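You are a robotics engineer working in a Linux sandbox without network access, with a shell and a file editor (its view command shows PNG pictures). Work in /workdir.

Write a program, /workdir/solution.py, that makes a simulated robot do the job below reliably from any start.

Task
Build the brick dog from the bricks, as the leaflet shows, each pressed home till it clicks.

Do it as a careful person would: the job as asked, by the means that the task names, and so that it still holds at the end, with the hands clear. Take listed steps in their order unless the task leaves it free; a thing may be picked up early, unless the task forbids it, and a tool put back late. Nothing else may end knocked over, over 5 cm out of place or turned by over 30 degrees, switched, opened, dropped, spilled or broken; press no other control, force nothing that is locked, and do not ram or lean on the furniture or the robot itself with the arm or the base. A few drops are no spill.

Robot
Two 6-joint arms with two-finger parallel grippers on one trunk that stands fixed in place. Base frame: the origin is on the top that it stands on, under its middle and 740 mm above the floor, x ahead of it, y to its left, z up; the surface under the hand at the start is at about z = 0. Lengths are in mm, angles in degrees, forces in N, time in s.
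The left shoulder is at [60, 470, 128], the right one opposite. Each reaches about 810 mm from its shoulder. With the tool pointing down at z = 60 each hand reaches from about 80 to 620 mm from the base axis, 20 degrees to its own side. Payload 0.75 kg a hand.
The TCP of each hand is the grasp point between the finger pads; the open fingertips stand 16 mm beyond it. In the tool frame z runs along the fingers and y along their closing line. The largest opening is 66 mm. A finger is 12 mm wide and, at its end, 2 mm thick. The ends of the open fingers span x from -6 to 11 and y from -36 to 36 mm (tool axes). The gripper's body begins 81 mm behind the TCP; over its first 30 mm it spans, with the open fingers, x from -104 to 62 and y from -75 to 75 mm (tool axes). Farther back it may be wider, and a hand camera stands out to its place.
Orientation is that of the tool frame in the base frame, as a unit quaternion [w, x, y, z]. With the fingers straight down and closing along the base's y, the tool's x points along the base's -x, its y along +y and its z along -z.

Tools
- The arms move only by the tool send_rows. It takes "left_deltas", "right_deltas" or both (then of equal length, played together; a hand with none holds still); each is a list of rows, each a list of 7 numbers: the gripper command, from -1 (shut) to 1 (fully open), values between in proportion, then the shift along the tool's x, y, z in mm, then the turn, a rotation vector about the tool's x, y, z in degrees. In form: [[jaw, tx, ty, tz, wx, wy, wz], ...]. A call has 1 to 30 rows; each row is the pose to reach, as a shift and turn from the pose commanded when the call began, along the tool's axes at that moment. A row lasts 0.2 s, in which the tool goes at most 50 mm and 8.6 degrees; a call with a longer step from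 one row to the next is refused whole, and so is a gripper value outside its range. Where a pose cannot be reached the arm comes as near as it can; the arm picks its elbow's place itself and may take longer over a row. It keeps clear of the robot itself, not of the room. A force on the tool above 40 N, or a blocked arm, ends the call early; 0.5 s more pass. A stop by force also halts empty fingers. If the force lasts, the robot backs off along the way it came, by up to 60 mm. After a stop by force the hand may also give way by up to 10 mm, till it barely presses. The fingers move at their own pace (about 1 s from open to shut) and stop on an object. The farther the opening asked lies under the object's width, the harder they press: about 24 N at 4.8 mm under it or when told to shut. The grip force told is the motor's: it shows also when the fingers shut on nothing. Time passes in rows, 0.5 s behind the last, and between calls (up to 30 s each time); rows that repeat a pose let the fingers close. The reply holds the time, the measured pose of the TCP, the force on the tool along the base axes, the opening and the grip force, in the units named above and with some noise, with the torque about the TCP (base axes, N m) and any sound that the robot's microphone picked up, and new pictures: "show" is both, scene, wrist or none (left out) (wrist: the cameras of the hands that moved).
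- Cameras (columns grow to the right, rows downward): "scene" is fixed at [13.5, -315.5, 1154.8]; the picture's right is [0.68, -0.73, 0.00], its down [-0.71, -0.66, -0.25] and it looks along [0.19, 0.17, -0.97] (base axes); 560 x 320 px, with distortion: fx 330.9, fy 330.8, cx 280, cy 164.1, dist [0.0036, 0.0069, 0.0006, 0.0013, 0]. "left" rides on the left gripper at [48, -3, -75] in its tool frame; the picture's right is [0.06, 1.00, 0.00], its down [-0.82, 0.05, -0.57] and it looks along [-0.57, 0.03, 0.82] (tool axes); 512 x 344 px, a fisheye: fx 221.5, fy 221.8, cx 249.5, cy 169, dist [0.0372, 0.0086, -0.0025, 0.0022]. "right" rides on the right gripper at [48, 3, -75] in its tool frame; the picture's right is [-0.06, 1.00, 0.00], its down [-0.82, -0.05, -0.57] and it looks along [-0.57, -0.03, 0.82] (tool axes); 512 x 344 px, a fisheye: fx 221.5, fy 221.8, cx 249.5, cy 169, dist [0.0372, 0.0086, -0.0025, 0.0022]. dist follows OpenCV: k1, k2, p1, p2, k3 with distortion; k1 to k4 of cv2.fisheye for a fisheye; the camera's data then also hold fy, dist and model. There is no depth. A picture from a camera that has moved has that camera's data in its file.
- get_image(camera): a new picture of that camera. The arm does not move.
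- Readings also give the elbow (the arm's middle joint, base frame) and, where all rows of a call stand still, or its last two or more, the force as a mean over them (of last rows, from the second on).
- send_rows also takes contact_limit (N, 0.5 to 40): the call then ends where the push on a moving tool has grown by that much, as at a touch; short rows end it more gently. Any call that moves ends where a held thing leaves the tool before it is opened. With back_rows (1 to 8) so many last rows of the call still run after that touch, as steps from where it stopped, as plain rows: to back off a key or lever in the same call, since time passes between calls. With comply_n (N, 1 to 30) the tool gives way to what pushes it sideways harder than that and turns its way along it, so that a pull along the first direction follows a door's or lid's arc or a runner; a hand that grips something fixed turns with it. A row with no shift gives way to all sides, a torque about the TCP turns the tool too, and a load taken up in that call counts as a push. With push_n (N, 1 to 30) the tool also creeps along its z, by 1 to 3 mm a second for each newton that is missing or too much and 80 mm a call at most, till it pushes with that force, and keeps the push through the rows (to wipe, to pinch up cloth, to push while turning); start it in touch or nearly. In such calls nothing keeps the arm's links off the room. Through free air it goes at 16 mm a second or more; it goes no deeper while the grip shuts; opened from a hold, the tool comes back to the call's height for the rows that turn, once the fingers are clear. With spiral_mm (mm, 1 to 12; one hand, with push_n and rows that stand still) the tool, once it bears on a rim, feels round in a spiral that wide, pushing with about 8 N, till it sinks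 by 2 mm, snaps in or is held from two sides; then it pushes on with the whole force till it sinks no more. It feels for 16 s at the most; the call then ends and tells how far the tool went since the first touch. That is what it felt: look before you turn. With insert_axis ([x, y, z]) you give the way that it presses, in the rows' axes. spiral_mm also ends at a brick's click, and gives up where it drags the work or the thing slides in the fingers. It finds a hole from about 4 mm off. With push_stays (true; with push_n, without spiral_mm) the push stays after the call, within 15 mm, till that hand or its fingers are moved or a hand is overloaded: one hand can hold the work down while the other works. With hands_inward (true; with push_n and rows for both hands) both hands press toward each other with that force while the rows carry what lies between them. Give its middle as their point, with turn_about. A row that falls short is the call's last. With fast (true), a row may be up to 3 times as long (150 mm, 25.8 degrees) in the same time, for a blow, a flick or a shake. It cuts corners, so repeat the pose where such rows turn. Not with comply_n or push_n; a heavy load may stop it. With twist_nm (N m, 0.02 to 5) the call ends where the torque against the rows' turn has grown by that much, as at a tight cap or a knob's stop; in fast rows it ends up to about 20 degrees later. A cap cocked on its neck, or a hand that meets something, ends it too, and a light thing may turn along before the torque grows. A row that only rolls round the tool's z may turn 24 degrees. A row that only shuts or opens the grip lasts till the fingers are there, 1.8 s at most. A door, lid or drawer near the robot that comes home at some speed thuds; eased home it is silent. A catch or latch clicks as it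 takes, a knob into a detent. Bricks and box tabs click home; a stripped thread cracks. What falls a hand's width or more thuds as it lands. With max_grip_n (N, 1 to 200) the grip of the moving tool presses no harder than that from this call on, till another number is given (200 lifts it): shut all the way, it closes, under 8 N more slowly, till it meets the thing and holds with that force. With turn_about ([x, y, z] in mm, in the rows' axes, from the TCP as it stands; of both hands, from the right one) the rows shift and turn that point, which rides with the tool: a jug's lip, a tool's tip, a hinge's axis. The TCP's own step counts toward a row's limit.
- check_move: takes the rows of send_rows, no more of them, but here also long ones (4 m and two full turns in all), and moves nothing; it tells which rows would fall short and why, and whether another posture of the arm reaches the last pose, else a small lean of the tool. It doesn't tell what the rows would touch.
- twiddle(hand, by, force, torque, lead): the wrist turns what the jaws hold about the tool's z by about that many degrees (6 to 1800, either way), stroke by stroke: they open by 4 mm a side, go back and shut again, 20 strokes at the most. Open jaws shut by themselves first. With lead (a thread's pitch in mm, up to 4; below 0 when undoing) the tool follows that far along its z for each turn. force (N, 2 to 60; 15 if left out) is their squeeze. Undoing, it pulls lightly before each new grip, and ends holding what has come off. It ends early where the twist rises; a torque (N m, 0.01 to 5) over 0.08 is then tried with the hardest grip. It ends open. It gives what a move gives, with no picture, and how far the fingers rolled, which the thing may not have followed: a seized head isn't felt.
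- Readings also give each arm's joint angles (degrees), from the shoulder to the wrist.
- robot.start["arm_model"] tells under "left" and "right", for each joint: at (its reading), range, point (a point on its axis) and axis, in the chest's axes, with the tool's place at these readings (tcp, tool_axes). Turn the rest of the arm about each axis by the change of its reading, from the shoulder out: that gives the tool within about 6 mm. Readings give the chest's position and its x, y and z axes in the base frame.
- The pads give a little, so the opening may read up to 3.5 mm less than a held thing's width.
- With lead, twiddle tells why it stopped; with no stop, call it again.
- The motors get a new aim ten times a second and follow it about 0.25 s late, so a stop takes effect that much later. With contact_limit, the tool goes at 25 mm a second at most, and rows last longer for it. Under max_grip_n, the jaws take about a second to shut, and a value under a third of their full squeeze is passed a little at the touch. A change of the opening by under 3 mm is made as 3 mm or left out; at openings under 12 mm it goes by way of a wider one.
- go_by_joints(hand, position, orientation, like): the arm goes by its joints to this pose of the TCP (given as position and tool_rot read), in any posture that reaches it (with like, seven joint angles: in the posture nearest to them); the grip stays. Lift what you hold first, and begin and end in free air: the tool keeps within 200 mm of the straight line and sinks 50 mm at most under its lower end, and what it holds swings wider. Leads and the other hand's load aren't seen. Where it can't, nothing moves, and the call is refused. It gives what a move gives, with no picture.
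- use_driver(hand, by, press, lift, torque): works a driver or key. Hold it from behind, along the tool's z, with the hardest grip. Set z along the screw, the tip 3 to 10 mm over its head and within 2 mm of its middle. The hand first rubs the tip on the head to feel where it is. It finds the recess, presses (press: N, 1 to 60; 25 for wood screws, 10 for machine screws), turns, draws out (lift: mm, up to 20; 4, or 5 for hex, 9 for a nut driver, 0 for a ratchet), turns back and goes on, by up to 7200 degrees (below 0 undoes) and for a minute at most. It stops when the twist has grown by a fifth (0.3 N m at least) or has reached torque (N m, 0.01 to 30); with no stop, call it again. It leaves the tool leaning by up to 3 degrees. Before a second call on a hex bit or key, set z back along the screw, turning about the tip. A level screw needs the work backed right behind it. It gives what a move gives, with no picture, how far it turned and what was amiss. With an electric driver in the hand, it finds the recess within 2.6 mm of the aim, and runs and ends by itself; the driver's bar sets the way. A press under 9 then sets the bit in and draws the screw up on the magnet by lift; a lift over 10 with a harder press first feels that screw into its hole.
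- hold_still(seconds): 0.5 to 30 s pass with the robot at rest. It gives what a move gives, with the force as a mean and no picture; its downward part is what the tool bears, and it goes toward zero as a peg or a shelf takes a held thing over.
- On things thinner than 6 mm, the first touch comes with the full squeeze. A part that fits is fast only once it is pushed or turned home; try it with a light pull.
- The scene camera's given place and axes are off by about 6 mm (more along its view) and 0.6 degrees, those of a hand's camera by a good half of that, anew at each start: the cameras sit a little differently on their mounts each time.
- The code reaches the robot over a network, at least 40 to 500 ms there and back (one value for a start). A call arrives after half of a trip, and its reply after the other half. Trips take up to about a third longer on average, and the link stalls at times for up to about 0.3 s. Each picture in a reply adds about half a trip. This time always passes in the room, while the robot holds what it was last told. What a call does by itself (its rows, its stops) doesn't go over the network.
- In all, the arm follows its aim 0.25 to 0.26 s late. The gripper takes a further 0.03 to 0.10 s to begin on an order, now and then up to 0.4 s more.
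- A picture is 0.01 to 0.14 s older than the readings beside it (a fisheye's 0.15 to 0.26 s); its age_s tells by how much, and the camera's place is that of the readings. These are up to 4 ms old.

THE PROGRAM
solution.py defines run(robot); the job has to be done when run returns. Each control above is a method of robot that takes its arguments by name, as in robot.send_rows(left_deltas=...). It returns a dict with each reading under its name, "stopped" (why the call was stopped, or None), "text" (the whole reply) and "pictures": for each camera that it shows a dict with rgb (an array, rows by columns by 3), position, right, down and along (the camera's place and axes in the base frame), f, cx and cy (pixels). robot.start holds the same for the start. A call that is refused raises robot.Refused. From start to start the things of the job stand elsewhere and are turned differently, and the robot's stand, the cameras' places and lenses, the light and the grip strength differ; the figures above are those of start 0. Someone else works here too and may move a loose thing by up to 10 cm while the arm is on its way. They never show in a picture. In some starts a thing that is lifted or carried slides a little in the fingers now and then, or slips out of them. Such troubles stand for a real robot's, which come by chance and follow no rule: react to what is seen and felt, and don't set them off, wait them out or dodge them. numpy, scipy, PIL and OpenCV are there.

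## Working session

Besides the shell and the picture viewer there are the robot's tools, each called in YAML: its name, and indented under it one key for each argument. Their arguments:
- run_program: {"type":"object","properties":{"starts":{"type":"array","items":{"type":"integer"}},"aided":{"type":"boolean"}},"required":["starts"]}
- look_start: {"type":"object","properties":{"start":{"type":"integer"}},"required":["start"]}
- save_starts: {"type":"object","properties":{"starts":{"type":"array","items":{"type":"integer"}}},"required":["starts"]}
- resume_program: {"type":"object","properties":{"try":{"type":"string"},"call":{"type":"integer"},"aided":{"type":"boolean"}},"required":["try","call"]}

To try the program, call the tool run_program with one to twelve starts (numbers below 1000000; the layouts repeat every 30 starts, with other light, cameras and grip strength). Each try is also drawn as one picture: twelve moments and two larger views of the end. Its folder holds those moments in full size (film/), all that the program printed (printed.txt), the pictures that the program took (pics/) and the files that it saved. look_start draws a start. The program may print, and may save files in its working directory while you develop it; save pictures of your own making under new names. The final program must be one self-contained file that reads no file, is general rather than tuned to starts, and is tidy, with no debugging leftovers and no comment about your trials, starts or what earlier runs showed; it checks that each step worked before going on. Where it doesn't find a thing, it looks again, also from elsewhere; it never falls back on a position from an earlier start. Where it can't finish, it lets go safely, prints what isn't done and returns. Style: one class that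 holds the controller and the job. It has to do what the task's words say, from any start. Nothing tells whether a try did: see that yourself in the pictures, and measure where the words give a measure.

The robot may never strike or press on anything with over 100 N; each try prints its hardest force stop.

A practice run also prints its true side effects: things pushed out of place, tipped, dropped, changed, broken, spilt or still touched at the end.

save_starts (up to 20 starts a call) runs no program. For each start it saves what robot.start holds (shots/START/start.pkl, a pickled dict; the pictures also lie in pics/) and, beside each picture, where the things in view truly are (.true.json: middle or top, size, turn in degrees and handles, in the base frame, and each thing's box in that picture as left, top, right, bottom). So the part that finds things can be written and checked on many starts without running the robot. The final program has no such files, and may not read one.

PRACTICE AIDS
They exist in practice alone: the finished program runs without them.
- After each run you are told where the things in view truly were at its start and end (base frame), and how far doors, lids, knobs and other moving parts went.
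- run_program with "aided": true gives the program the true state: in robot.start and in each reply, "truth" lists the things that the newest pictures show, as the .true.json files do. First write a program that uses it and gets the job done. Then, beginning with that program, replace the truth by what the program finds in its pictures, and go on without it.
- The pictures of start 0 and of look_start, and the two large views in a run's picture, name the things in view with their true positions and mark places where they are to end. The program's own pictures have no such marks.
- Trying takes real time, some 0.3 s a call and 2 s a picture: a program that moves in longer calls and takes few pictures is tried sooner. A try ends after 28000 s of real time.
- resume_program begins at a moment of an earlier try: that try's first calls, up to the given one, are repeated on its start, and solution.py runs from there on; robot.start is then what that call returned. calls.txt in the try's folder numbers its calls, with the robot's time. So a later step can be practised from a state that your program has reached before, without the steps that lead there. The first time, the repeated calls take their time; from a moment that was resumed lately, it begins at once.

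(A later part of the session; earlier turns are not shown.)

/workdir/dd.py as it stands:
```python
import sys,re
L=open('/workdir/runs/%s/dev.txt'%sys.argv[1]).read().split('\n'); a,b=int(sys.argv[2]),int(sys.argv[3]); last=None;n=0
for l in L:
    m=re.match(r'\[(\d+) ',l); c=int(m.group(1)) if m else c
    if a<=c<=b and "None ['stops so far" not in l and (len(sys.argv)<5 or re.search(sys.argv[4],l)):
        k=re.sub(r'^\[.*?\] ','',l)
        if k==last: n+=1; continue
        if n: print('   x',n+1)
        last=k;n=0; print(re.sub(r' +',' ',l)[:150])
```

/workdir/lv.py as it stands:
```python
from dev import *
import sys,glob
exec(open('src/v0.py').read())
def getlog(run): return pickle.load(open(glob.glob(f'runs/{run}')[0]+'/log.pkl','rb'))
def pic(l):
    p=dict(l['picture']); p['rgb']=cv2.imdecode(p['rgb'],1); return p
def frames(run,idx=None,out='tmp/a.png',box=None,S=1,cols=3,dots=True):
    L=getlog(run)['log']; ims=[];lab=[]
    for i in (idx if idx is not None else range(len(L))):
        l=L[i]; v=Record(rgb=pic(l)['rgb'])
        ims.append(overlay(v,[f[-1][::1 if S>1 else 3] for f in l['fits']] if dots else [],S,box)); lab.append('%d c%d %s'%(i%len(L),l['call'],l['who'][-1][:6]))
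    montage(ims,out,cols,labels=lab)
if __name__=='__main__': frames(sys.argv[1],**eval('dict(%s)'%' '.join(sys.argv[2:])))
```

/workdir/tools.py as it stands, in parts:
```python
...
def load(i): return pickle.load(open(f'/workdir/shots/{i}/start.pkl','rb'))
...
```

```bash
cd /workdir; python - <<'E'
import pickle,sys
sys.path.insert(0,'.')
import core
import __main__
class U(pickle.Unpickler):
    def find_class(s,m,n):
        try: return super().find_class(m,n)
        except Exception: return getattr(core,n)
d=U(open('runs/048_start122/log.pkl','rb')).load()
for l in d['log']:
    if l['hand']=='left' and l['call']>30: print(l['call'],round(l['t']),l['width'],l['held'],l['who'][-2:], l['tool'][:3,3].round(0))
E
cat fr.py | head -30
```

```text
35 102 30.9 white 2x4 ['advance', 'pick'] [160. -12.  46.]
36 107 30.9 white 2x4 ['take_stock', 'take_stock'] [243. 186.  83.]
37 109 30.9 white 2x4 ['take_stock', 'take_stock'] [244. 186.  62.]
38 111 30.9 white 2x4 ['take_stock', 'take_stock'] [244. 187.  45.]
44 129 30.9 white 2x4 ['take_stock', 'take_stock'] [243. 188.  32.]
45 131 30.9 white 2x4 ['take_stock', 'take_stock'] [241. 190.  39.]
47 136 30.9 white 2x4 ['take_stock', 'take_stock'] [241. 191.  33.]
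59 156 35.6 None ['approach', 'scan'] [374. -51. 103.]
88 251 35.6 None ['survey', 'scan'] [288. 111. 230.]
89 254 35.6 None ['survey', 'scan'] [331. 109. 227.]
90 258 35.6 None ['survey', 'scan'] [228. 111. 228.]
91 261 35.6 None ['survey', 'scan'] [230. 112. 229.]
92 265 35.6 None ['survey', 'scan'] [231. 338. 228.]
93 268 35.6 None ['survey', 'scan'] [230. 340. 230.]
94 271 35.6 None ['survey', 'scan'] [330. 340. 231.]
95 274 35.6 None ['survey', 'scan'] [288. 341. 228.]
115 344 35.6 None ['survey', 'scan'] [288. 111. 229.]
116 347 35.6 None ['survey', 'scan'] [330. 109. 227.]
117 350 35.6 None ['survey', 'scan'] [230. 111. 229.]
118 354 35.6 None ['survey', 'scan'] [230. 112. 229.]
119 357 35.6 None ['survey', 'scan'] [233. 338. 228.]
120 360 35.6 None ['survey', 'scan'] [231. 340. 230.]
121 364 35.6 None ['survey', 'scan'] [330. 339. 232.]
122 367 35.6 None ['survey', 'scan'] [289. 341. 228.]
142 437 35.6 None ['survey', 'scan'] [287. 112. 229.]
143 440 35.6 None ['survey', 'scan'] [330. 109. 227.]
144 443 35.6 None ['survey', 'scan'] [229. 111. 228.]
145 447 35.6 None ['survey', 'scan'] [230. 111. 230.]
146 450 35.6 None ['survey', 'scan'] [232. 339. 228.]
147 453 35.6 None ['survey', 'scan'] [230. 340. 231.]
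148 456 35.6 None ['survey', 'scan'] [329. 340. 233.]
149 460 35.6 None ['survey', 'scan'] [288. 342. 229.]
169 530 35.6 None ['survey', 'scan'] [288. 111. 231.]
170 534 35.6 None ['survey', 'scan'] [330. 109. 227.]
171 537 35.6 None ['survey', 'scan'] [229. 112. 229.]
172 540 35.6 None ['survey', 'scan'] [229. 112. 232.]
173 544 35.6 None ['survey', 'scan'] [231. 339. 229.]
174 547 35.6 None ['survey', 'scan'] [230. 340. 230.]
175 550 35.6 None ['survey', 'scan'] [330. 340. 232.]
176 553 35.6 None ['survey', 'scan'] [288. 341. 229.]
196 624 35.6 None ['survey', 'scan'] [288. 111. 231.]
197 627 35.6 None ['survey', 'scan'] [329. 109. 229.]
198 631 35.6 None ['survey', 'scan'] [230. 111. 230.]
199 634 35.6 None ['survey', 'scan'] [230. 112. 231.]
200 638 35.6 None ['survey', 'scan'] [232. 338. 229.]
201 641 35.6 None ['survey', 'scan'] [230. 340. 231.]
202 644 35.6 None ['survey', 'scan'] [329. 339. 232.]
203 647 35.6 None ['survey', 'scan'] [288. 341. 229.]
223 718 35.6 None ['survey', 'scan'] [289. 110. 231.]
224 721 35.6 None ['survey', 'scan'] [331. 109. 229.]
225 724 35.6 None ['survey', 'scan'] [228. 112. 227.]
226 728 35.6 None ['survey', 'scan'] [230. 112. 231.]
227 732 35.6 None ['survey', 'scan'] [232. 340. 229.]
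228 734 35.6 None ['survey', 'scan'] [230. 340. 230.]
229 738 35.6 None ['survey', 'scan'] [330. 339. 233.]
230 741 35.6 None ['survey', 'scan'] [287. 341. 229.]
250 812 35.6 None ['survey', 'scan'] [287. 111. 231.]
251 815 35.6 None ['survey', 'scan'] [329. 110. 229.]
252 818 35.6 None ['survey', 'scan'] [228. 112. 230.]
253 821 35.6 None ['survey', 'scan'] [229. 112. 231.]
254 825 35.6 None ['survey', 'scan'] [232. 338. 229.]
255 828 35.6 None ['survey', 'scan'] [231. 340. 231.]
256 832 35.6 None ['survey', 'scan'] [330. 340. 233.]
257 834 35.6 None ['survey', 'scan'] [287. 341. 230.]
from lv import *
run=sys.argv[1]; calls=eval(sys.argv[2]); kw=eval('dict(%s)'%' '.join(sys.argv[3:]))
L=getlog(run)['log']; idx=[i for i,l in enumerate(L) if l['call'] in calls]
for i in idx: print(L[i]['call'],L[i]['who'][-2:],[(f[0],round(f[1],2),f[2]) for f in L[i]['fits']][:8])
frames(run,idx,**kw)
```

```bash
cd /workdir; python fr.py 048_start122 "(35,38,44,47,59,88)" "S=1,cols=3,dots=False"; grep -E "^\[(2[7-9]|3[0-9]|4[0-9]|5[0-9]) " runs/048_start122/dev.txt | cut -c1-200
```

```text
35 ['advance', 'pick'] [('held', 0.51, 369)]
38 ['take_stock', 'take_stock'] [('held', 0.57, 368), ('base', 0.52, 1079)]
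44 ['take_stock', 'take_stock'] [('held', 0.57, 369), ('base', 0.52, 986)]
47 ['take_stock', 'take_stock'] [('held', 0.55, 369), ('base', 0.52, 1004)]
59 ['approach', 'scan'] [('base', 0.0, 0), ('base', 0.16, 2234), ('base', 0.17, 2093), ('white 2x4', 0.19, 378)]
88 ['survey', 'scan'] [('base', 0.12, 1716), ('base', 0.19, 2701), ('base', 0.19, 2614), ('black 2x3', 0.51, 342), ('orange slope', 0.61, 199)]
[44 129]   lying aside 0.87 above 5.57 [ 0.12 -0.82  5.57 -0.21 -0.2  -0.1 ] F 3.6 n 5 m 0.57 0.52
[47 136]   lying aside 0.33 above 5.51 [ 0.22 -0.21  5.51 -0.3  -0.08  0.05] F 2.2 n 1 m 0.55 0.52
[56 144]   press 5/1.7 8/1.8 14/2.0 21/2.2 23/2.2 26/2.6 24/6.0 27/6.7 click -0/6.8
[58 152] DONE 0 white 2x4 pushes 0 pops 0 asks 0
[58 152] plan white 2x4 [375.99 -52.9  -32.22] left cost 2.6/1.8 (0, 0, -16, 0) 
[59 156] plan white 2x4 [ 303.74 -322.67  -86.1 ] right cost 3.0/0.4 (180, 0, 8, 0) 
```

View /workdir/tmp/a.png

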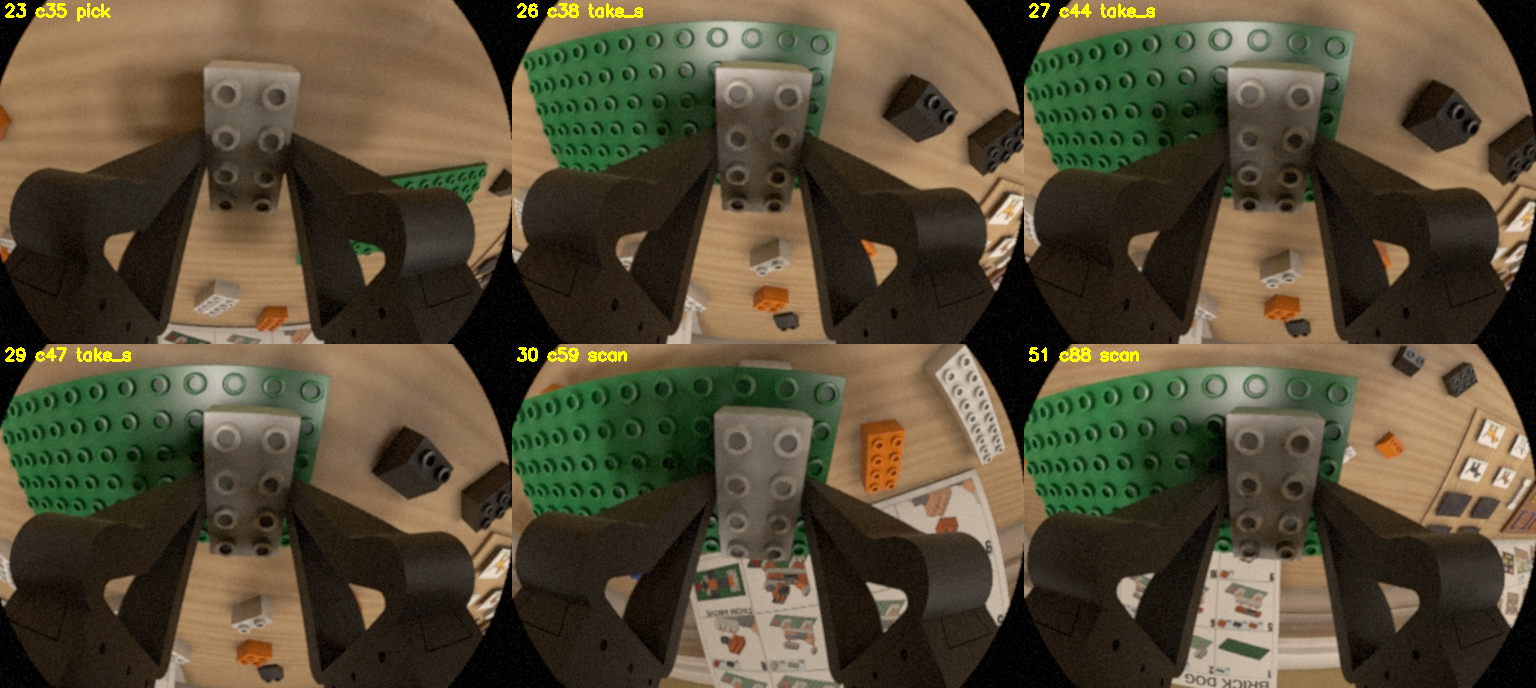

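```bash
cd /workdir; python dd.py 048_start124 0 1200 "SETB|STRAY|reply|moved|TOP|rejected|UNSEEN|CONFIRM|DONE|put down" | cut -c1-210 | head -90
```

```text
[110 170] TOP PRESS 0 standing [ 0.05 0.18 2.49 -0.24 0.09 0.03]
[123 189] DONE 0 white 2x4 pushes 1 pops 0 asks 42
[179 237] DONE 1 white 2x4 pushes 0 pops 0 asks 74
[242 297] DONE 2 red round pushes 0 pops 0 asks 114
[322 376] DONE 3 orange 2x2 pushes 0 pops 0 asks 158
[390 433] DONE 4 orange 2x2 pushes 0 pops 0 asks 202
[424 458] put down orange 2x2 
[469 583] put down white 2x8 
[507 655] DONE 5 white 2x8 pushes 0 pops 0 asks 233
[515 677] put down orange 2x3 
[545 746] DONE 6 orange 2x3 pushes 0 pops 0 asks 233
[571 804] DONE 7 black 2x3 pushes 0 pops 0 asks 233
[626 900] dog moved [ 187.15 -199.02 400.34] [ 184.73 -204.14 400.35]
[646 938] DONE 8 orange 2x2 pushes 0 pops 0 asks 233
[668 984] DONE 9 blue plate pushes 0 pops 0 asks 233
[676 1005] put down orange slope 
[710 1082] DONE 10 orange slope pushes 0 pops 0 asks 233
[734 1135] DONE 11 white 2x4 pushes 0 pops 0 asks 233
[793 1254] DONE 12 white 1x2 pushes 0 pops 0 asks 233
[801 1273] put down orange 2x4 
[834 1352] DONE 13 orange 2x4 pushes 0 pops 0 asks 233
[905 1552] SETBACK the black round does not find its studs
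[906 1554] put down black round 
[980 1756] SETBACK the black round does not find its studs
[981 1758] put down black round 
[1003 1816] dog moved [ 114.97 -269.07 399.82] [ 109.85 -268.41 401.37]
[1009 1832] dog moved [ 107.43 -268.11 402.04] [ 100.43 -266.21 44.51]
[1017 1854] dog moved [ 97.76 -266.13 45.54] [ 90.66 -264.46 48.42]
[1025 1877] dog moved [ 87.68 -263.74 49.36] [ 80.24 -262.38 52.86]
[1034 1902] dog moved [ 77.05 -261.93 53.97] [ 72.02 -261.31 56.5 ]
[1040 1918] dog moved [ 68.37 -261.19 58.04] [ 59.5 -260.83 62.12]
[1046 1935] dog moved [ 56.37 -260.72 63.57] [ 48.82 -260.98 67.35]
[1047 1937] dog moved [ 48.82 -260.98 67.35] [ 43.11 -261.56 70.25]
[1052 1951] dog moved [ 43.11 -261.56 70.25] [ 36.27 -262.54 73.63]
[1053 1953] SETBACK the black round does not find its studs
[1054 1955] put down black round 
[1077 2016] dog moved [ 33.54 -262.82 75.73] [ 26.65 -264.93 79.58]
[1083 2032] dog moved [ 22.43 -266.12 81.8 ] [ 15.13 -268.64 86.04]
[1091 2054] rejected base 0.6 1011 [-0.51 3.06 1.88 -0.03 -0.74 1.77]
[1091 2054] UNSEEN dog [('held', 0.58, 165), ('base', 0.6, 1011)]
[1093 2057] rejected base 0.5 1020 [ 2.22 2.31 -0.17 -0.03 -1.18 1.92]
[1093 2057] UNSEEN dog [('held', 0.59, 179), ('base', 0.5, 1020)]
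[1097 2065] TOP PRESS 14 standing None
[1097 2065] SETBACK the black round has come off again
[1101 2085] CONFIRM [ 0.09 -224.24 118.02] [ 0.17 -223.52 112.28] [ -0.03 -0.14 0.99 107.41] True 0.8 0.26 NO
[1105 2108] CONFIRM [ 27.87 -194.3 27.89] [ 19.09 -225.79 105.68] [ -0.78 0.18 -0.6 108.64] True 0.4 0.24 NO
[1148 2287] CONFIRM [416.37 453.17 15.72] [412.98 452.91 23.45] [-0.98 0.18 -0.09 23.91] True -1.5 0.08 NO
```

View /workdir/runs/048_start124/film.png

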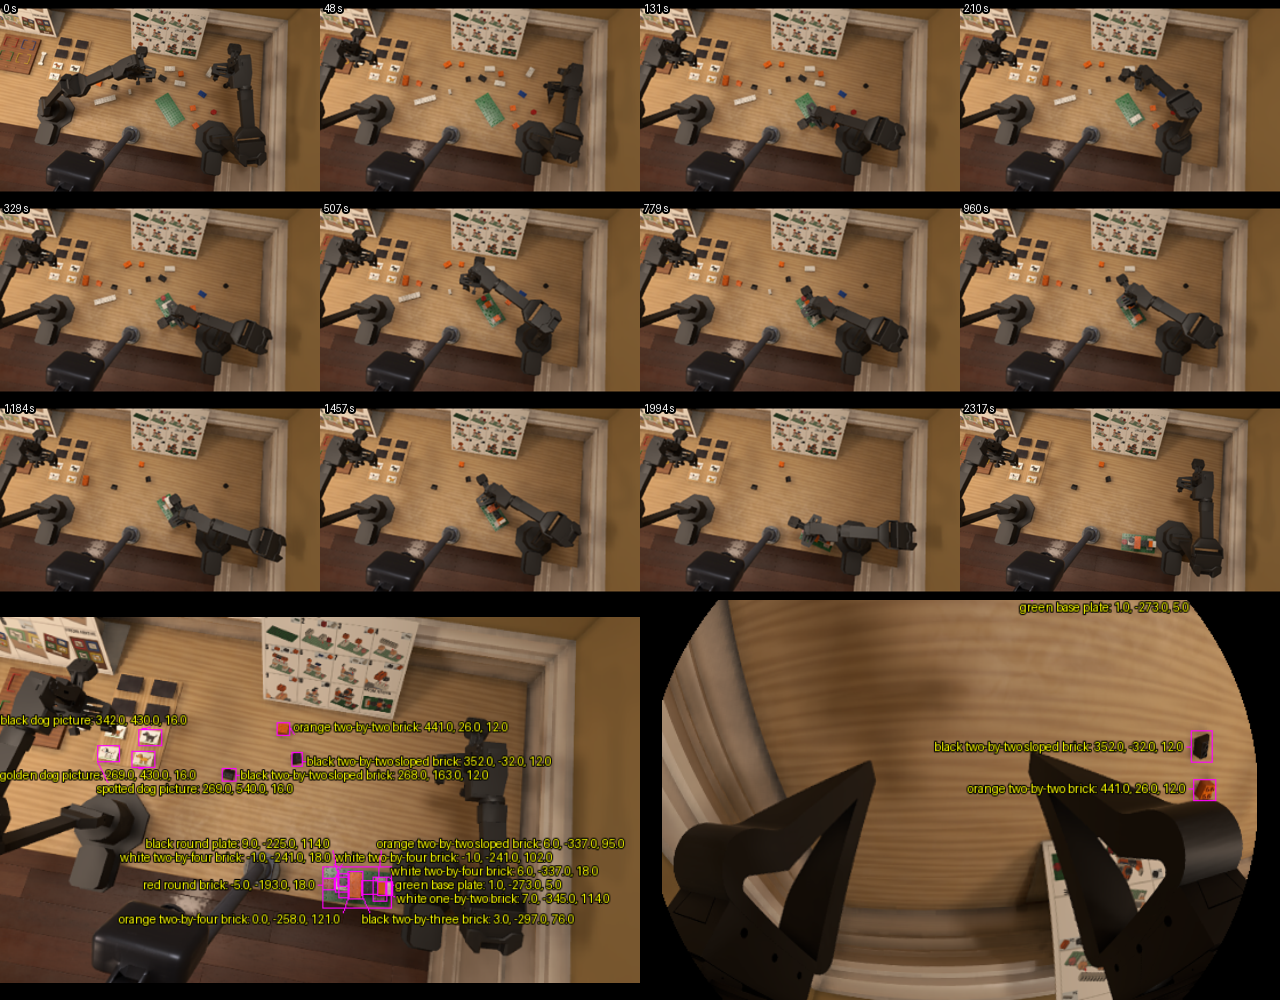

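```bash
cd /workdir; python dd.py 048_start124 834 1097 | cut -c1-190 | head -110
```

```text
[834 1352] DONE 13 orange 2x4 pushes 0 pops 0 asks 233
[834 1352] plan black round [ 390.56 -516.9 48.11] right cost 0.1/0.0 (270, 0, 0, 0) 
[845 1385] grip 0.50 186 [ 0. -0.22 0.32 0.24 -1.29 -0.28]
[854 1413] grip 0.42 147 [-0.14 0.02 0.13 -0.04 0.01 -0.45]
[854 1413] lying aside 2.85 above 5.88 [ 0.08 -2.74 5.88 -0.67 -0.02 0.73] F -2.8 n 4 m 0.42 0.55
[855 1414] grip 0.42 174 [ 0.25 -0.06 -0.25 0.07 -0.39 0.11]
[862 1435] grip 0.41 160 [-0.1 0. 0.06 0.06 0.08 0.12]
[862 1435] lying aside 3.45 above 7.16 [ 0.07 -3.45 7.16 0.32 -0.24 -0.05] F 1.0 n 6 m 0.41 0.53
[863 1437] grip 0.38 176 [ 0.09 -0.02 -0.08 0.1 -0. -0.12]
[866 1445] grip 0.42 150 [-0.25 0.05 0.25 -0.04 0.4 0.04]
[866 1445] lying aside 3.01 above 5.89 [ 0.09 -2.98 5.89 0.83 -0.07 -0.16] F -2.9 n 2 m 0.42 0.54
[867 1447] grip 0.41 176 [ 0.23 -0.02 -0.23 0.06 -0.18 0.05]
[874 1468] grip 0.44 158 [-0.09 0.01 0.07 -0.01 0.03 -0.11]
[874 1468] lying aside 2.98 above 6.35 [ 0.17 -2.97 6.35 0.19 -0.09 -0.05] F 0.3 n 6 m 0.44 0.53
[875 1469] grip 0.40 173 [ 0.13 0. -0.1 -0.01 -0.18 0.2 ]
[881 1487] grip 0.42 161 [ 0.05 -0.07 -0.15 0.06 0.13 -0.09]
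[881 1487] lying aside 3.28 above 6.53 [ 0.09 -3.28 6.53 0.36 -0.04 0.01] F 2.1 n 5 m 0.42 0.53
[882 1488] grip 0.43 170 [ 0.07 0.05 -0.08 -0.05 0.03 -0.18]
[891 1515] grip 0.40 158 [-0.18 -0.03 0.23 0.01 0.03 0.1 ]
[891 1515] lying aside 2.93 above 6.61 [ 0.12 -2.9 6.61 0.25 -0.08 -0.21] F 3.0 n 8 m 0.40 0.52
[892 1517] grip 0.41 170 [ 0.19 0.02 -0.22 0.01 0.12 0.36]
[898 1534] grip 0.41 151 [-0.32 0.02 0.37 -0.06 -0.07 -0.06]
[898 1534] lying aside 2.67 above 5.51 [-0.2 -2.65 5.51 -0.68 -0.03 0.09] F -0.4 n 5 m 0.41 0.54
[899 1536] grip 0.39 171 [ 0.15 -0.04 -0.15 -0.02 -0.03 -0.17]
[904 1550] grip 0.45 158 [-0.05 -0.01 -0.01 0.01 0.16 -0.24]
[904 1550] lying aside 3.37 above 7.86 [ 0.25 -3.29 7.86 -1.09 -0.24 0.5 ] F 1.9 n 4 m 0.45 0.58
[905 1552] grip 0.41 170 [ 0.16 -0.01 -0.13 0.04 -0.08 0.14]
[905 1552] SETBACK the black round does not find its studs
[906 1554] put down black round 
[911 1567] at [ 286.8 -143.68 55.01]
[911 1567] plan black round [ 288.62 -142.32 149.94] right cost 0.1/0.0 (270, 0, 0, 0) 
[930 1618] grip 0.43 157 [-0.01 -0.01 -0.01 -0.02 0.03 -0.23]
[930 1618] lying aside 3.94 above 6.55 [ 0.29 -3.9 6.55 -0.19 -0.17 0.25] F 0.7 n 7 m 0.43 0.54
[931 1620] grip 0.41 164 [ 0.11 -0. -0.07 0.07 0.01 0.19]
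[936 1635] grip 0.41 151 [-0.16 -0.01 0.18 0.01 0.33 -0.02]
[936 1635] lying aside 2.96 above 6.75 [ 0.06 -2.93 6.75 -0.1 -0.03 0.25] F -1.1 n 4 m 0.41 0.57
[937 1637] grip 0.39 174 [ 0.19 0.01 -0.2 -0.01 0. -0.25]
[943 1654] grip 0.42 150 [-0.07 0.01 0.05 0.07 0.26 0.2 ]
[943 1654] lying aside 3.48 above 6.87 [-0.31 -3.4 6.87 -0.19 -0.16 -0.43] F -1.5 n 5 m 0.42 0.60
[944 1656] grip 0.38 177 [ 0.13 -0.04 -0.09 0.01 -0.45 -0.29]
[953 1682] grip 0.44 152 [-0.09 0. 0.05 0.07 0.36 0.32]
[953 1682] lying aside 4.62 above 6.10 [ 0.13 -4.57 6.1 0.04 -0.11 -0.34] F 0.3 n 8 m 0.44 0.54
[954 1684] grip 0.44 167 [ 0.13 -0.02 -0.11 0.09 -0.04 -0.18]
[958 1696] grip 0.42 151 [-0.17 0.01 0.17 -0.03 0.31 0.19]
[958 1696] lying aside 3.30 above 6.29 [ 0.28 -3.27 6.29 -0.11 -0.17 -0.12] F -0.5 n 3 m 0.42 0.61
[959 1698] grip 0.42 177 [ 0.03 -0.03 0.02 -0.04 -0.33 -0.08]
[963 1709] grip 0.44 145 [-0.03 0.03 -0.01 0.03 0.17 0.24]
[963 1709] lying aside 2.75 above 5.04 [-0.13 -2.72 5.04 0.07 0.05 -0.17] F 0.6 n 3 m 0.44 0.62
[964 1711] grip 0.43 177 [ 0.08 -0.01 -0.09 0.06 -0.14 -0.07]
[971 1732] lying aside 2.57 above 6.01 [-0.19 -2.5 6.01 -0.13 -0.08 0.41] F 1.3 n 6 m 0.46 0.56
[972 1733] grip 0.41 175 [ 0.15 0.04 -0.16 -0.03 -0.04 0.18]
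[979 1754] grip 0.43 151 [ 0.18 -0.01 -0.29 0.04 0.33 -0.07]
[979 1754] lying aside 2.93 above 6.59 [ 0.61 -2.85 6.59 -0. -0.01 0.12] F 1.4 n 6 m 0.43 0.61
[980 1756] grip 0.44 175 [ 0.01 -0.04 0.04 0. -0.35 -0.14]
[980 1756] SETBACK the black round does not find its studs
[981 1758] put down black round 
[986 1770] at [ 246.42 -324.75 56.68]
[986 1770] plan black round [ 249.88 -322.85 120.13] right cost 0.1/0.0 (270, 0, 0, 0) 
[993 1787] grip 0.50 187 [-0.83 -0.19 2.31 0.09 -0.57 0.27]
[1003 1816] dog moved [ 114.97 -269.07 399.82] [ 109.85 -268.41 401.37]
[1003 1816] lying aside 6.59 above 5.50 [-5.88 -2.29 5.5 -0.11 -0.27 -1.56] F -0.5 n 5 m 0.46 0.56
[1009 1832] dog moved [ 107.43 -268.11 402.04] [ 100.43 -266.21 44.51]
[1009 1832] lying aside 7.98 above 6.89 [-7.19 -2.38 6.89 -0.46 -0.24 -2.26] F 3.7 n 4 m 0.47 0.58
[1010 1834] grip 0.45 169 [-0.06 0.01 0.03 0.02 -0.15 -0.34]
[1017 1854] dog moved [ 97.76 -266.13 45.54] [ 90.66 -264.46 48.42]
[1017 1854] lying aside 9.29 above 6.08 [-8.47 -2.47 6.08 -0.33 -0.07 -2.67] F 1.0 n 6 m 0.49 0.64
[1025 1877] dog moved [ 87.68 -263.74 49.36] [ 80.24 -262.38 52.86]
[1025 1877] lying aside 10.00 above 6.17 [-8.9 -2.91 6.17 -0.45 -0.29 -3.54] F 0.1 n 6 m 0.49 0.62
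[1034 1902] dog moved [ 77.05 -261.93 53.97] [ 72.02 -261.31 56.5 ]
[1034 1902] lying aside 6.97 above 7.15 [-6.26 -1.83 7.15 -0.36 -0.34 -2.56] F 1.1 n 7 m 0.52 0.60
[1040 1918] dog moved [ 68.37 -261.19 58.04] [ 59.5 -260.83 62.12]
[1040 1918] lying aside 12.16 above 6.01 [-11.33 -1.76 6.01 -0.09 -0.27 -4.17] F 1.9 n 4 m 0.58 0.63
[1046 1935] dog moved [ 56.37 -260.72 63.57] [ 48.82 -260.98 67.35]
[1046 1935] lying aside 10.91 above 6.47 [-10.27 -1. 6.47 -0.08 -0.16 -3.75] F 0.7 n 4 m 0.59 0.61
[1047 1937] dog moved [ 48.82 -260.98 67.35] [ 43.11 -261.56 70.25]
[1052 1951] dog moved [ 43.11 -261.56 70.25] [ 36.27 -262.54 73.63]
[1052 1951] lying aside 10.32 above 5.66 [-9.42 -2.46 5.66 0.01 -0.19 -3.36] F 2.4 n 4 m 0.55 0.61
[1053 1953] SETBACK the black round does not find its studs
[1054 1955] put down black round 
[1059 1968] at [ 88.66 -105.43 55.03]
[1059 1968] plan black round [ 89.75 -102.19 -179.73] right cost 0.1/0.0 (270, 0, 0, 0) 
[1077 2016] dog moved [ 33.54 -262.82 75.73] [ 26.65 -264.93 79.58]
[1077 2016] lying aside 10.35 above 5.89 [-9.42 -2.33 5.89 -0.33 -0.29 -3.69] F 1.1 n 6 m 0.58 0.59
[1083 2032] dog moved [ 22.43 -266.12 81.8 ] [ 15.13 -268.64 86.04]
[1083 2032] lying aside 11.15 above 6.04 [-10.46 -0.82 6.04 0.3 -0.18 -4.19] F -2.2 n 4 m 0.62 0.55
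[1090 2052] lying aside 6.80 above 6.63 [-6.44 -0.58 6.63 -0.23 0.03 -2.18] F 2.6 n 5 m 0.61 0.50
[1091 2054] rejected base 0.6 1011 [-0.51 3.06 1.88 -0.03 -0.74 1.77]
[1091 2054] UNSEEN dog [('held', 0.58, 165), ('base', 0.6, 1011)]
[1093 2057] rejected base 0.5 1020 [ 2.22 2.31 -0.17 -0.03 -1.18 1.92]
[1093 2057] UNSEEN dog [('held', 0.59, 179), ('base', 0.5, 1020)]
[1097 2065] TOP PRESS 14 standing None
[1097 2065] SETBACK the black round has come off again
[1097 2065] look at [ 0.09 -224.24] 203
```

```bash
cd /workdir; python fr.py 048_start124 "(845,848,849,854,855,862)" "S=1,cols=3,dots=True"; sed -n 1,40p lv.py | cut -c1-180
```

```text
845 ['advance', 'pick'] [('held', 0.5, 186)]
849 ['take_stock', 'take_stock'] [('held', 0.46, 186), ('base', 0.52, 831)]
854 ['take_stock', 'take_stock'] [('held', 0.42, 147), ('base', 0.55, 946)]
855 ['take_stock', 'take_stock'] [('held', 0.42, 174), ('base', 0.54, 1005)]
862 ['take_stock', 'take_stock'] [('held', 0.41, 160), ('base', 0.53, 737)]
from dev import *
import sys,glob
exec(open('src/v0.py').read())
def getlog(run): return pickle.load(open(glob.glob(f'runs/{run}')[0]+'/log.pkl','rb'))
def pic(l):
    p=dict(l['picture']); p['rgb']=cv2.imdecode(p['rgb'],1); return p
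def frames(run,idx=None,out='tmp/a.png',box=None,S=1,cols=3,dots=True):
    L=getlog(run)['log']; ims=[];lab=[]
    for i in (idx if idx is not None else range(len(L))):
        l=L[i]; v=Record(rgb=pic(l)['rgb'])
        ims.append(overlay(v,[f[-1][::1 if S>1 else 3] for f in l['fits']] if dots else [],S,box)); lab.append('%d c%d %s'%(i%len(L),l['call'],l['who'][-1][:6]))
    montage(ims,out,cols,labels=lab)
if __name__=='__main__': frames(sys.argv[1],**eval('dict(%s)'%' '.join(sys.argv[2:])))
```

View /workdir/tmp/a.png

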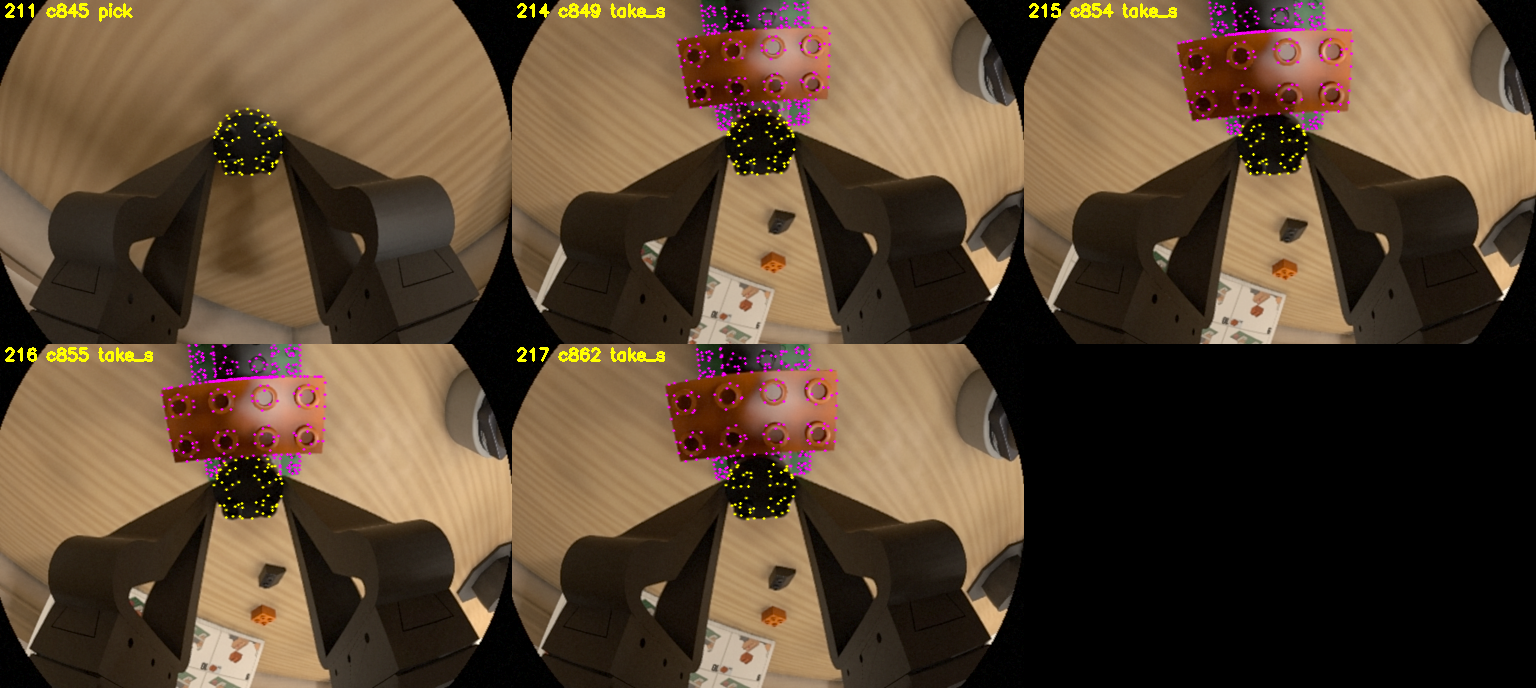

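```bash
cd /workdir; cat > t48.py <<'E'
from lv import *
run=sys.argv[1]; calls=eval(sys.argv[2]); box=eval(sys.argv[3]) if len(sys.argv)>3 else (190,80,310,200)
L=getlog(run)['log']; ims=[]; ims2=[]
for l in L:
    if l['call'] in calls and l['held']:
        rgb=pic(l)['rgb']; g=(255*np.clip(rgb/255.*2.5,0,1)**0.6).astype(np.uint8)
        S=3; x0,y0,x1,y1=box
        im=cv2.resize(g[y0:y1,x0:x1],None,fx=S,fy=S,interpolation=cv2.INTER_CUBIC); im2=im.copy()
        for f in l['fits']:
            if f[0]=='held':
                for u,v in f[-1]: cv2.circle(im2,(int((u-x0+.5)*S),int((v-y0+.5)*S)),1,(255,255,0),-1)
        cv2.putText(im,str(l['call']),(3,14),0,.5,(255,255,0),1)
        ims.append(np.vstack([im,im2])); print(l['call'],l['grip'][:3,3].round(2),l['grip'][2,:3].round(3),l['width'],[(f[0],round(f[1],2)) for f in l['fits']])
cv2.imwrite('tmp/a.png',np.hstack(ims)[...,::-1])
E
python t48.py 048_start124 "(845,854,855,1003)"; grep -n "STUD_HEIGHT\b.*=\|PITCH.*=" src/v0.py | head -3; sed -n 1,200p src/v0.py
```

```text
845 [ 2.7   0.   18.86] [ 0.  0. -1.] 30.6 [('held', 0.5)]
854 [ 2.39 -0.23 19.77] [ 0.01  0.01 -1.  ] 30.6 [('held', 0.42), ('base', 0.55)]
855 [ 2.26 -0.2  19.9 ] [ 0.    0.01 -1.  ] 30.6 [('held', 0.42), ('base', 0.54)]
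1003 [ 0.9  -0.21 19.76] [-0.    0.01 -1.  ] 30.6 [('held', 0.46), ('base', 0.56)]
13:PITCH, BRICK, PLATE, GAP = 16.0, 19.2, 6.4, 0.1
14:STUD_HEIGHT, STUD_RADIUS, STUD_BORE, SLOPE_LIP, WALL = 4.3, 4.7, 2.9, 6.7, 2.6
"""Builds the brick dog of the leaflet on its base plate, with the hand cameras as the only guide. Units: mm, degrees, N."""
import re
from functools import lru_cache
from itertools import islice, product
from types import SimpleNamespace as Record

import cv2
import numpy as np
from scipy.ndimage import gaussian_filter
from scipy.spatial import ConvexHull
from scipy.spatial.transform import Rotation

PITCH, BRICK, PLATE, GAP = 16.0, 19.2, 6.4, 0.1
STUD_HEIGHT, STUD_RADIUS, STUD_BORE, SLOPE_LIP, WALL = 4.3, 4.7, 2.9, 6.7, 2.6
KINDS = {  # colour, studs along and across, height, form
    'base': ('green', 12, 6, PLATE, 'box'),
    'red round': ('red', 2, 2, BRICK, 'round'),
    'white 2x4': ('white', 4, 2, BRICK, 'box'),
    'white 2x8': ('white', 8, 2, BRICK, 'box'),
    'white 1x2': ('white', 1, 2, BRICK, 'box'),
    'orange 2x2': ('orange', 2, 2, BRICK, 'box'),
    'orange 2x3': ('orange', 3, 2, BRICK, 'box'),
    'orange 2x4': ('orange', 4, 2, BRICK, 'box'),
    'orange slope': ('orange', 2, 2, BRICK, 'slope'),
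    'black 2x3': ('black', 3, 2, BRICK, 'box'),
    'black round': ('black', 2, 2, PLATE, 'round'),
    'black slope': ('black', 2, 2, BRICK, 'slope'),
    'blue plate': ('blue', 3, 2, PLATE, 'box'),
}

COLOURS = {  # linear RGB, as a multiple of the table's wood
    'wood': (1.0, 1.0, 1.0), 'green': (0.04, 0.58, 0.22), 'white': (1.3, 1.9, 3.3), 'orange': (1.3, 0.42, 0.035),
    'red': (0.66, 0.045, 0.035), 'blue': (0.02, 0.15, 1.38), 'black': (0.04, 0.052, 0.085),
}
GLARE = (0.53, 1.0, 2.3)
CHANNEL = {name: i for i, name in enumerate(COLOURS)}
TABLE_LOW, TABLE_STEP, TABLE_SIZE = np.array([-3.6, -3.6, -5.0]), np.array([0.05, 0.05, 0.25]), np.array([144, 144, 28])

def pose(position=(0, 0, 0), rotation=None):
    T = np.eye(4)
    T[:3, 3] = position
    if rotation is not None:
        T[:3, :3] = rotation
    return T

def turn(x=0.0, y=0.0, z=0.0):
    return Rotation.from_rotvec([x, y, z], degrees=True).as_matrix()

def flat(x, y, z, yaw):
    return pose((x, y, z), turn(z=yaw))

def inverse(T):
    return pose(-T[:3, :3].T @ T[:3, 3], T[:3, :3].T)

def apply(T, points):
    return points @ T[:3, :3].T + T[:3, 3]

def from_twist(v):
    return pose(v[:3], turn(*v[3:]))

def to_twist(T):
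    return np.r_[T[:3, 3], Rotation.from_matrix(T[:3, :3]).as_rotvec(degrees=True)]

def unit(v):
    return v / np.maximum(np.linalg.norm(v, axis=-1, keepdims=True), 1e-9)

def project(view, p):
    x, y, z = p[..., 0], p[..., 1], p[..., 2]
    k = view.dist
    if view.fisheye:
        r = np.hypot(x, y) + 1e-9
        a = np.arctan2(r, z)
        a2 = a * a
        s = a * (1 + a2 * (k[0] + a2 * (k[1] + a2 * (k[2] + a2 * k[3])))) / r
        u, v = x * s, y * s
    else:
        z = np.maximum(z, 1.0)
        x, y = x / z, y / z
        r2 = np.minimum(x * x + y * y, 4.0)
        s = 1 + r2 * (k[0] + r2 * (k[1] + r2 * k[4]))
        u = x * s + 2 * k[2] * x * y + k[3] * (r2 + 2 * x * x)
        v = y * s + k[2] * (r2 + 2 * y * y) + 2 * k[3] * x * y
    return np.stack([view.K[0, 0] * u + view.K[0, 2], view.K[1, 1] * v + view.K[1, 2]], -1)

def rays(view, uv):
    undistort = cv2.fisheye.undistortPoints if view.fisheye else cv2.undistortPoints
    n = undistort(np.asarray(uv, float).reshape(-1, 1, 2), view.K, view.dist).reshape(-1, 2)
    return unit(np.c_[n, np.ones(len(n))])

def colour_cell(relative):
    logs = np.log(relative)
    key = np.stack([logs[..., 0] - logs[..., 1], logs[..., 2] - logs[..., 1], logs.mean(-1)], -1)
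    cell = np.clip(((key - TABLE_LOW) / TABLE_STEP).astype(int), 0, TABLE_SIZE - 1)
    return np.ravel_multi_index(tuple(np.moveaxis(cell, -1, 0)), TABLE_SIZE)

@lru_cache(None)
def colour_table():
    rng, count, layers = np.random.default_rng(0), 200000, []
    for name, albedo in COLOURS.items():
        wood = name == 'wood'
        light = np.where(rng.random(count) < (0.8 if wood else 0.5), rng.normal(0, 0.3, count), rng.normal(-0.8, 0.55, count))
        shade = np.exp(light[:, None] + np.minimum(light, 0.3)[:, None] * np.array([-0.1, 0, 0.16]))
        if name == 'black':  # its sides mirror the table
            shade *= np.exp(np.maximum(rng.uniform(-1.2, 1.2, (count, 1)), 0) * [0.45, 0, -0.8])
        gloss = np.exp(np.minimum(rng.normal(-4.5, 1.2 if wood else 2.1, count) + light, -1.7 if wood else 0.5))
        value = shade * albedo + gloss[:, None] * GLARE
        value *= np.exp(rng.normal(0, 0.05, (count, 1)) * [-0.5, 0, 1] + rng.normal(0, 0.02, (count, 3)))
        value = np.maximum(value + rng.normal(0, 0.003, (count, 3)) * [0.5, 1, 2.5], 0) + np.array([0.001, 0.002, 0.005])
        cells = np.bincount(colour_cell(value), minlength=TABLE_SIZE.prod()).reshape(TABLE_SIZE).astype(np.float32)
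        layers.append((gaussian_filter(cells, 0.7) + 0.02 * gaussian_filter(cells, (3, 3, 1.5)) + 1e-5) * (3 if wood else 1))
    table = np.stack(layers, -1).reshape(-1, len(COLOURS))
    return table / table.sum(1, keepdims=True)

def colour_maps(view):
    linear = (cv2.GaussianBlur(view.rgb.astype(np.float32), (0, 0), 0.6) / 255 + 0.02) ** 2.2
    x, y = np.meshgrid(np.arange(0, 520, 8.0), np.arange(-640, 400, 8.0))
    uv = project(view, apply(inverse(view.camera), np.c_[x.ravel(), y.ravel(), np.zeros(x.size)]))
    uv = np.vstack([uv, np.mgrid[130:390:8, 10:150:8].reshape(2, -1).T]) if view.fisheye else uv
    pixels = sample(linear, uv[sample(view.usable, uv, cv2.INTER_NEAREST) > 0])
    pixels = pixels[pixels[:, 1] > 0.03]
    chroma = np.log(pixels[:, ::2] / pixels[:, 1:2])
    centre = np.log([1.9, 0.4])
    for radius in (0.35, 0.2, 0.15):
        near = np.linalg.norm(chroma - centre, axis=1) < radius
        if near.sum() < 10:
            break
        centre = np.median(chroma[near], 0)
    level = np.median(pixels[near, 1]) if near.any() else 0.18
    wood = level * np.exp([centre[0], 0, centre[1]])
    chances = colour_table()[colour_cell(linear / wood)]
    return [np.ascontiguousarray(chances[..., k]) for k in range(len(COLOURS))]

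def make_view(picture, camera=None):
    axes = np.array([picture['right'], picture['down'], picture['along']], float).T
    view = Record(rgb=np.ascontiguousarray(picture['rgb'][..., :3]), fisheye=picture.get('model') == 'fisheye',
                  dist=np.array(picture.get('dist', np.zeros(5)), float),
                  K=np.array([[picture['f'], 0, picture['cx']], [0, picture.get('fy', picture['f']), picture['cy']], [0, 0, 1.0]]),
                  camera=pose(picture['position'], Rotation.from_matrix(axes).as_matrix()) if camera is None else camera)
    tone = cv2.GaussianBlur(np.sqrt(view.rgb.astype(np.float32) + 8) * 20, (0, 0), 0.6)
    view.gx = cv2.Scharr(tone, cv2.CV_32F, 1, 0) / 32
    view.gy = cv2.Scharr(tone, cv2.CV_32F, 0, 1) / 32
    h, w = view.rgb.shape[:2]
    view.usable = np.zeros((h, w), np.uint8)
    view.usable[2:-2, 2:-2] = 1
    if view.fisheye:
        v, u = np.mgrid[:h, :w]
        view.usable[np.hypot(u - picture['cx'], v - picture['cy']) > 255] = 0
    view.colour = colour_maps(view)
    return view

def sample(image, uv, mode=cv2.INTER_LINEAR):
    if uv.size == 0:
        return np.zeros(uv.shape[:-1] + image.shape[2:], image.dtype)
    grid = uv.reshape(-1, uv.shape[-2], 2).astype(np.float32)
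    out = cv2.remap(image, grid, None, mode, borderMode=cv2.BORDER_CONSTANT)
    return out.reshape(uv.shape[:-1] + image.shape[2:])

def ring(radius, z, count):
    a = (np.arange(count) + 0.5) * 2 * np.pi / count
    out = np.c_[np.cos(a), np.sin(a), np.zeros(count)]
    return out * radius + [0, 0, z], np.c_[-out[:, 1], out[:, 0], out[:, 2]], out

def line(a, b, spacing=1.6):
    a, b = np.array(a, float), np.array(b, float)
    length = np.linalg.norm(b - a)
    count = max(1, int((length - 2) / spacing))
    s = (length / 2 + (np.arange(count) - (count - 1) / 2) * spacing) / length
    return a + s[:, None] * (b - a), np.tile((b - a) / length, (count, 1))

def joined(curves):
    """Points and tangents of several curves as one."""
    return tuple(np.vstack(column) for column in zip(*curves))

@lru_cache(None)
def shape(kind):
    """A piece's faces and edges; the origin is in the middle of its underside, and a slope falls toward x."""
    colour, nx, ny, height, form = KINDS[kind]
    a, b = nx * PITCH / 2 - GAP, ny * PITCH / 2 - GAP
    studs = np.array([[(i - (nx - 1) / 2) * PITCH, (j - (ny - 1) / 2) * PITCH, height]
                      for i in range(1 if form == 'slope' else nx) for j in range(ny)])
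    planes = [[0, 0, 1, height], [0, 0, -1, 0]]
    if form == 'round':
        edges = [ring(a, z, 60)[:2] for z in (0, height)]
        planes += [[*n, a] for n in ring(a, 0, 24)[2]]
        corners = np.vstack([ring(a, z, 24)[0] for z in (0, height)])
        hollow = [ring(a - WALL, 0, 50)[:2]]
    else:
        side = [(-a, 0), (a, 0), (a, height), (-a, height)]
        planes += [[1, 0, 0, a], [-1, 0, 0, a], [0, 1, 0, b], [0, -1, 0, b]]
        if form == 'slope':
            side[2:3] = [(a, SLOPE_LIP), (0, height)]
            n = unit(np.array([height - SLOPE_LIP, 0, a]))
            planes.append([*n, n[2] * height])
        edges = [line((x, -b, z), (x, b, z)) for x, z in side]
        edges += [line((p[0], y, p[1]), (q[0], y, q[1])) for y in (-b, b) for p, q in zip(side, side[1:] + side[:1])]
        corners = np.array([(x, y, z) for x, z in side for y in (-b, b)])
        inner = np.array([(1, 1, 0), (-1, 1, 0), (-1, -1, 0), (1, -1, 0)]) * [a - WALL, b - WALL, 0]
        hollow = [line(p, q) for p, q in zip(inner, np.roll(inner, 1, 0))]
        tubes = [ring(radius, 0, 14) for radius in (STUD_RADIUS, PITCH / np.sqrt(2) - STUD_RADIUS)]
        hollow += [(p + [(i - nx / 2) * PITCH, 0, 0], t) for i in range(1, nx) for p, t, _ in tubes]
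```

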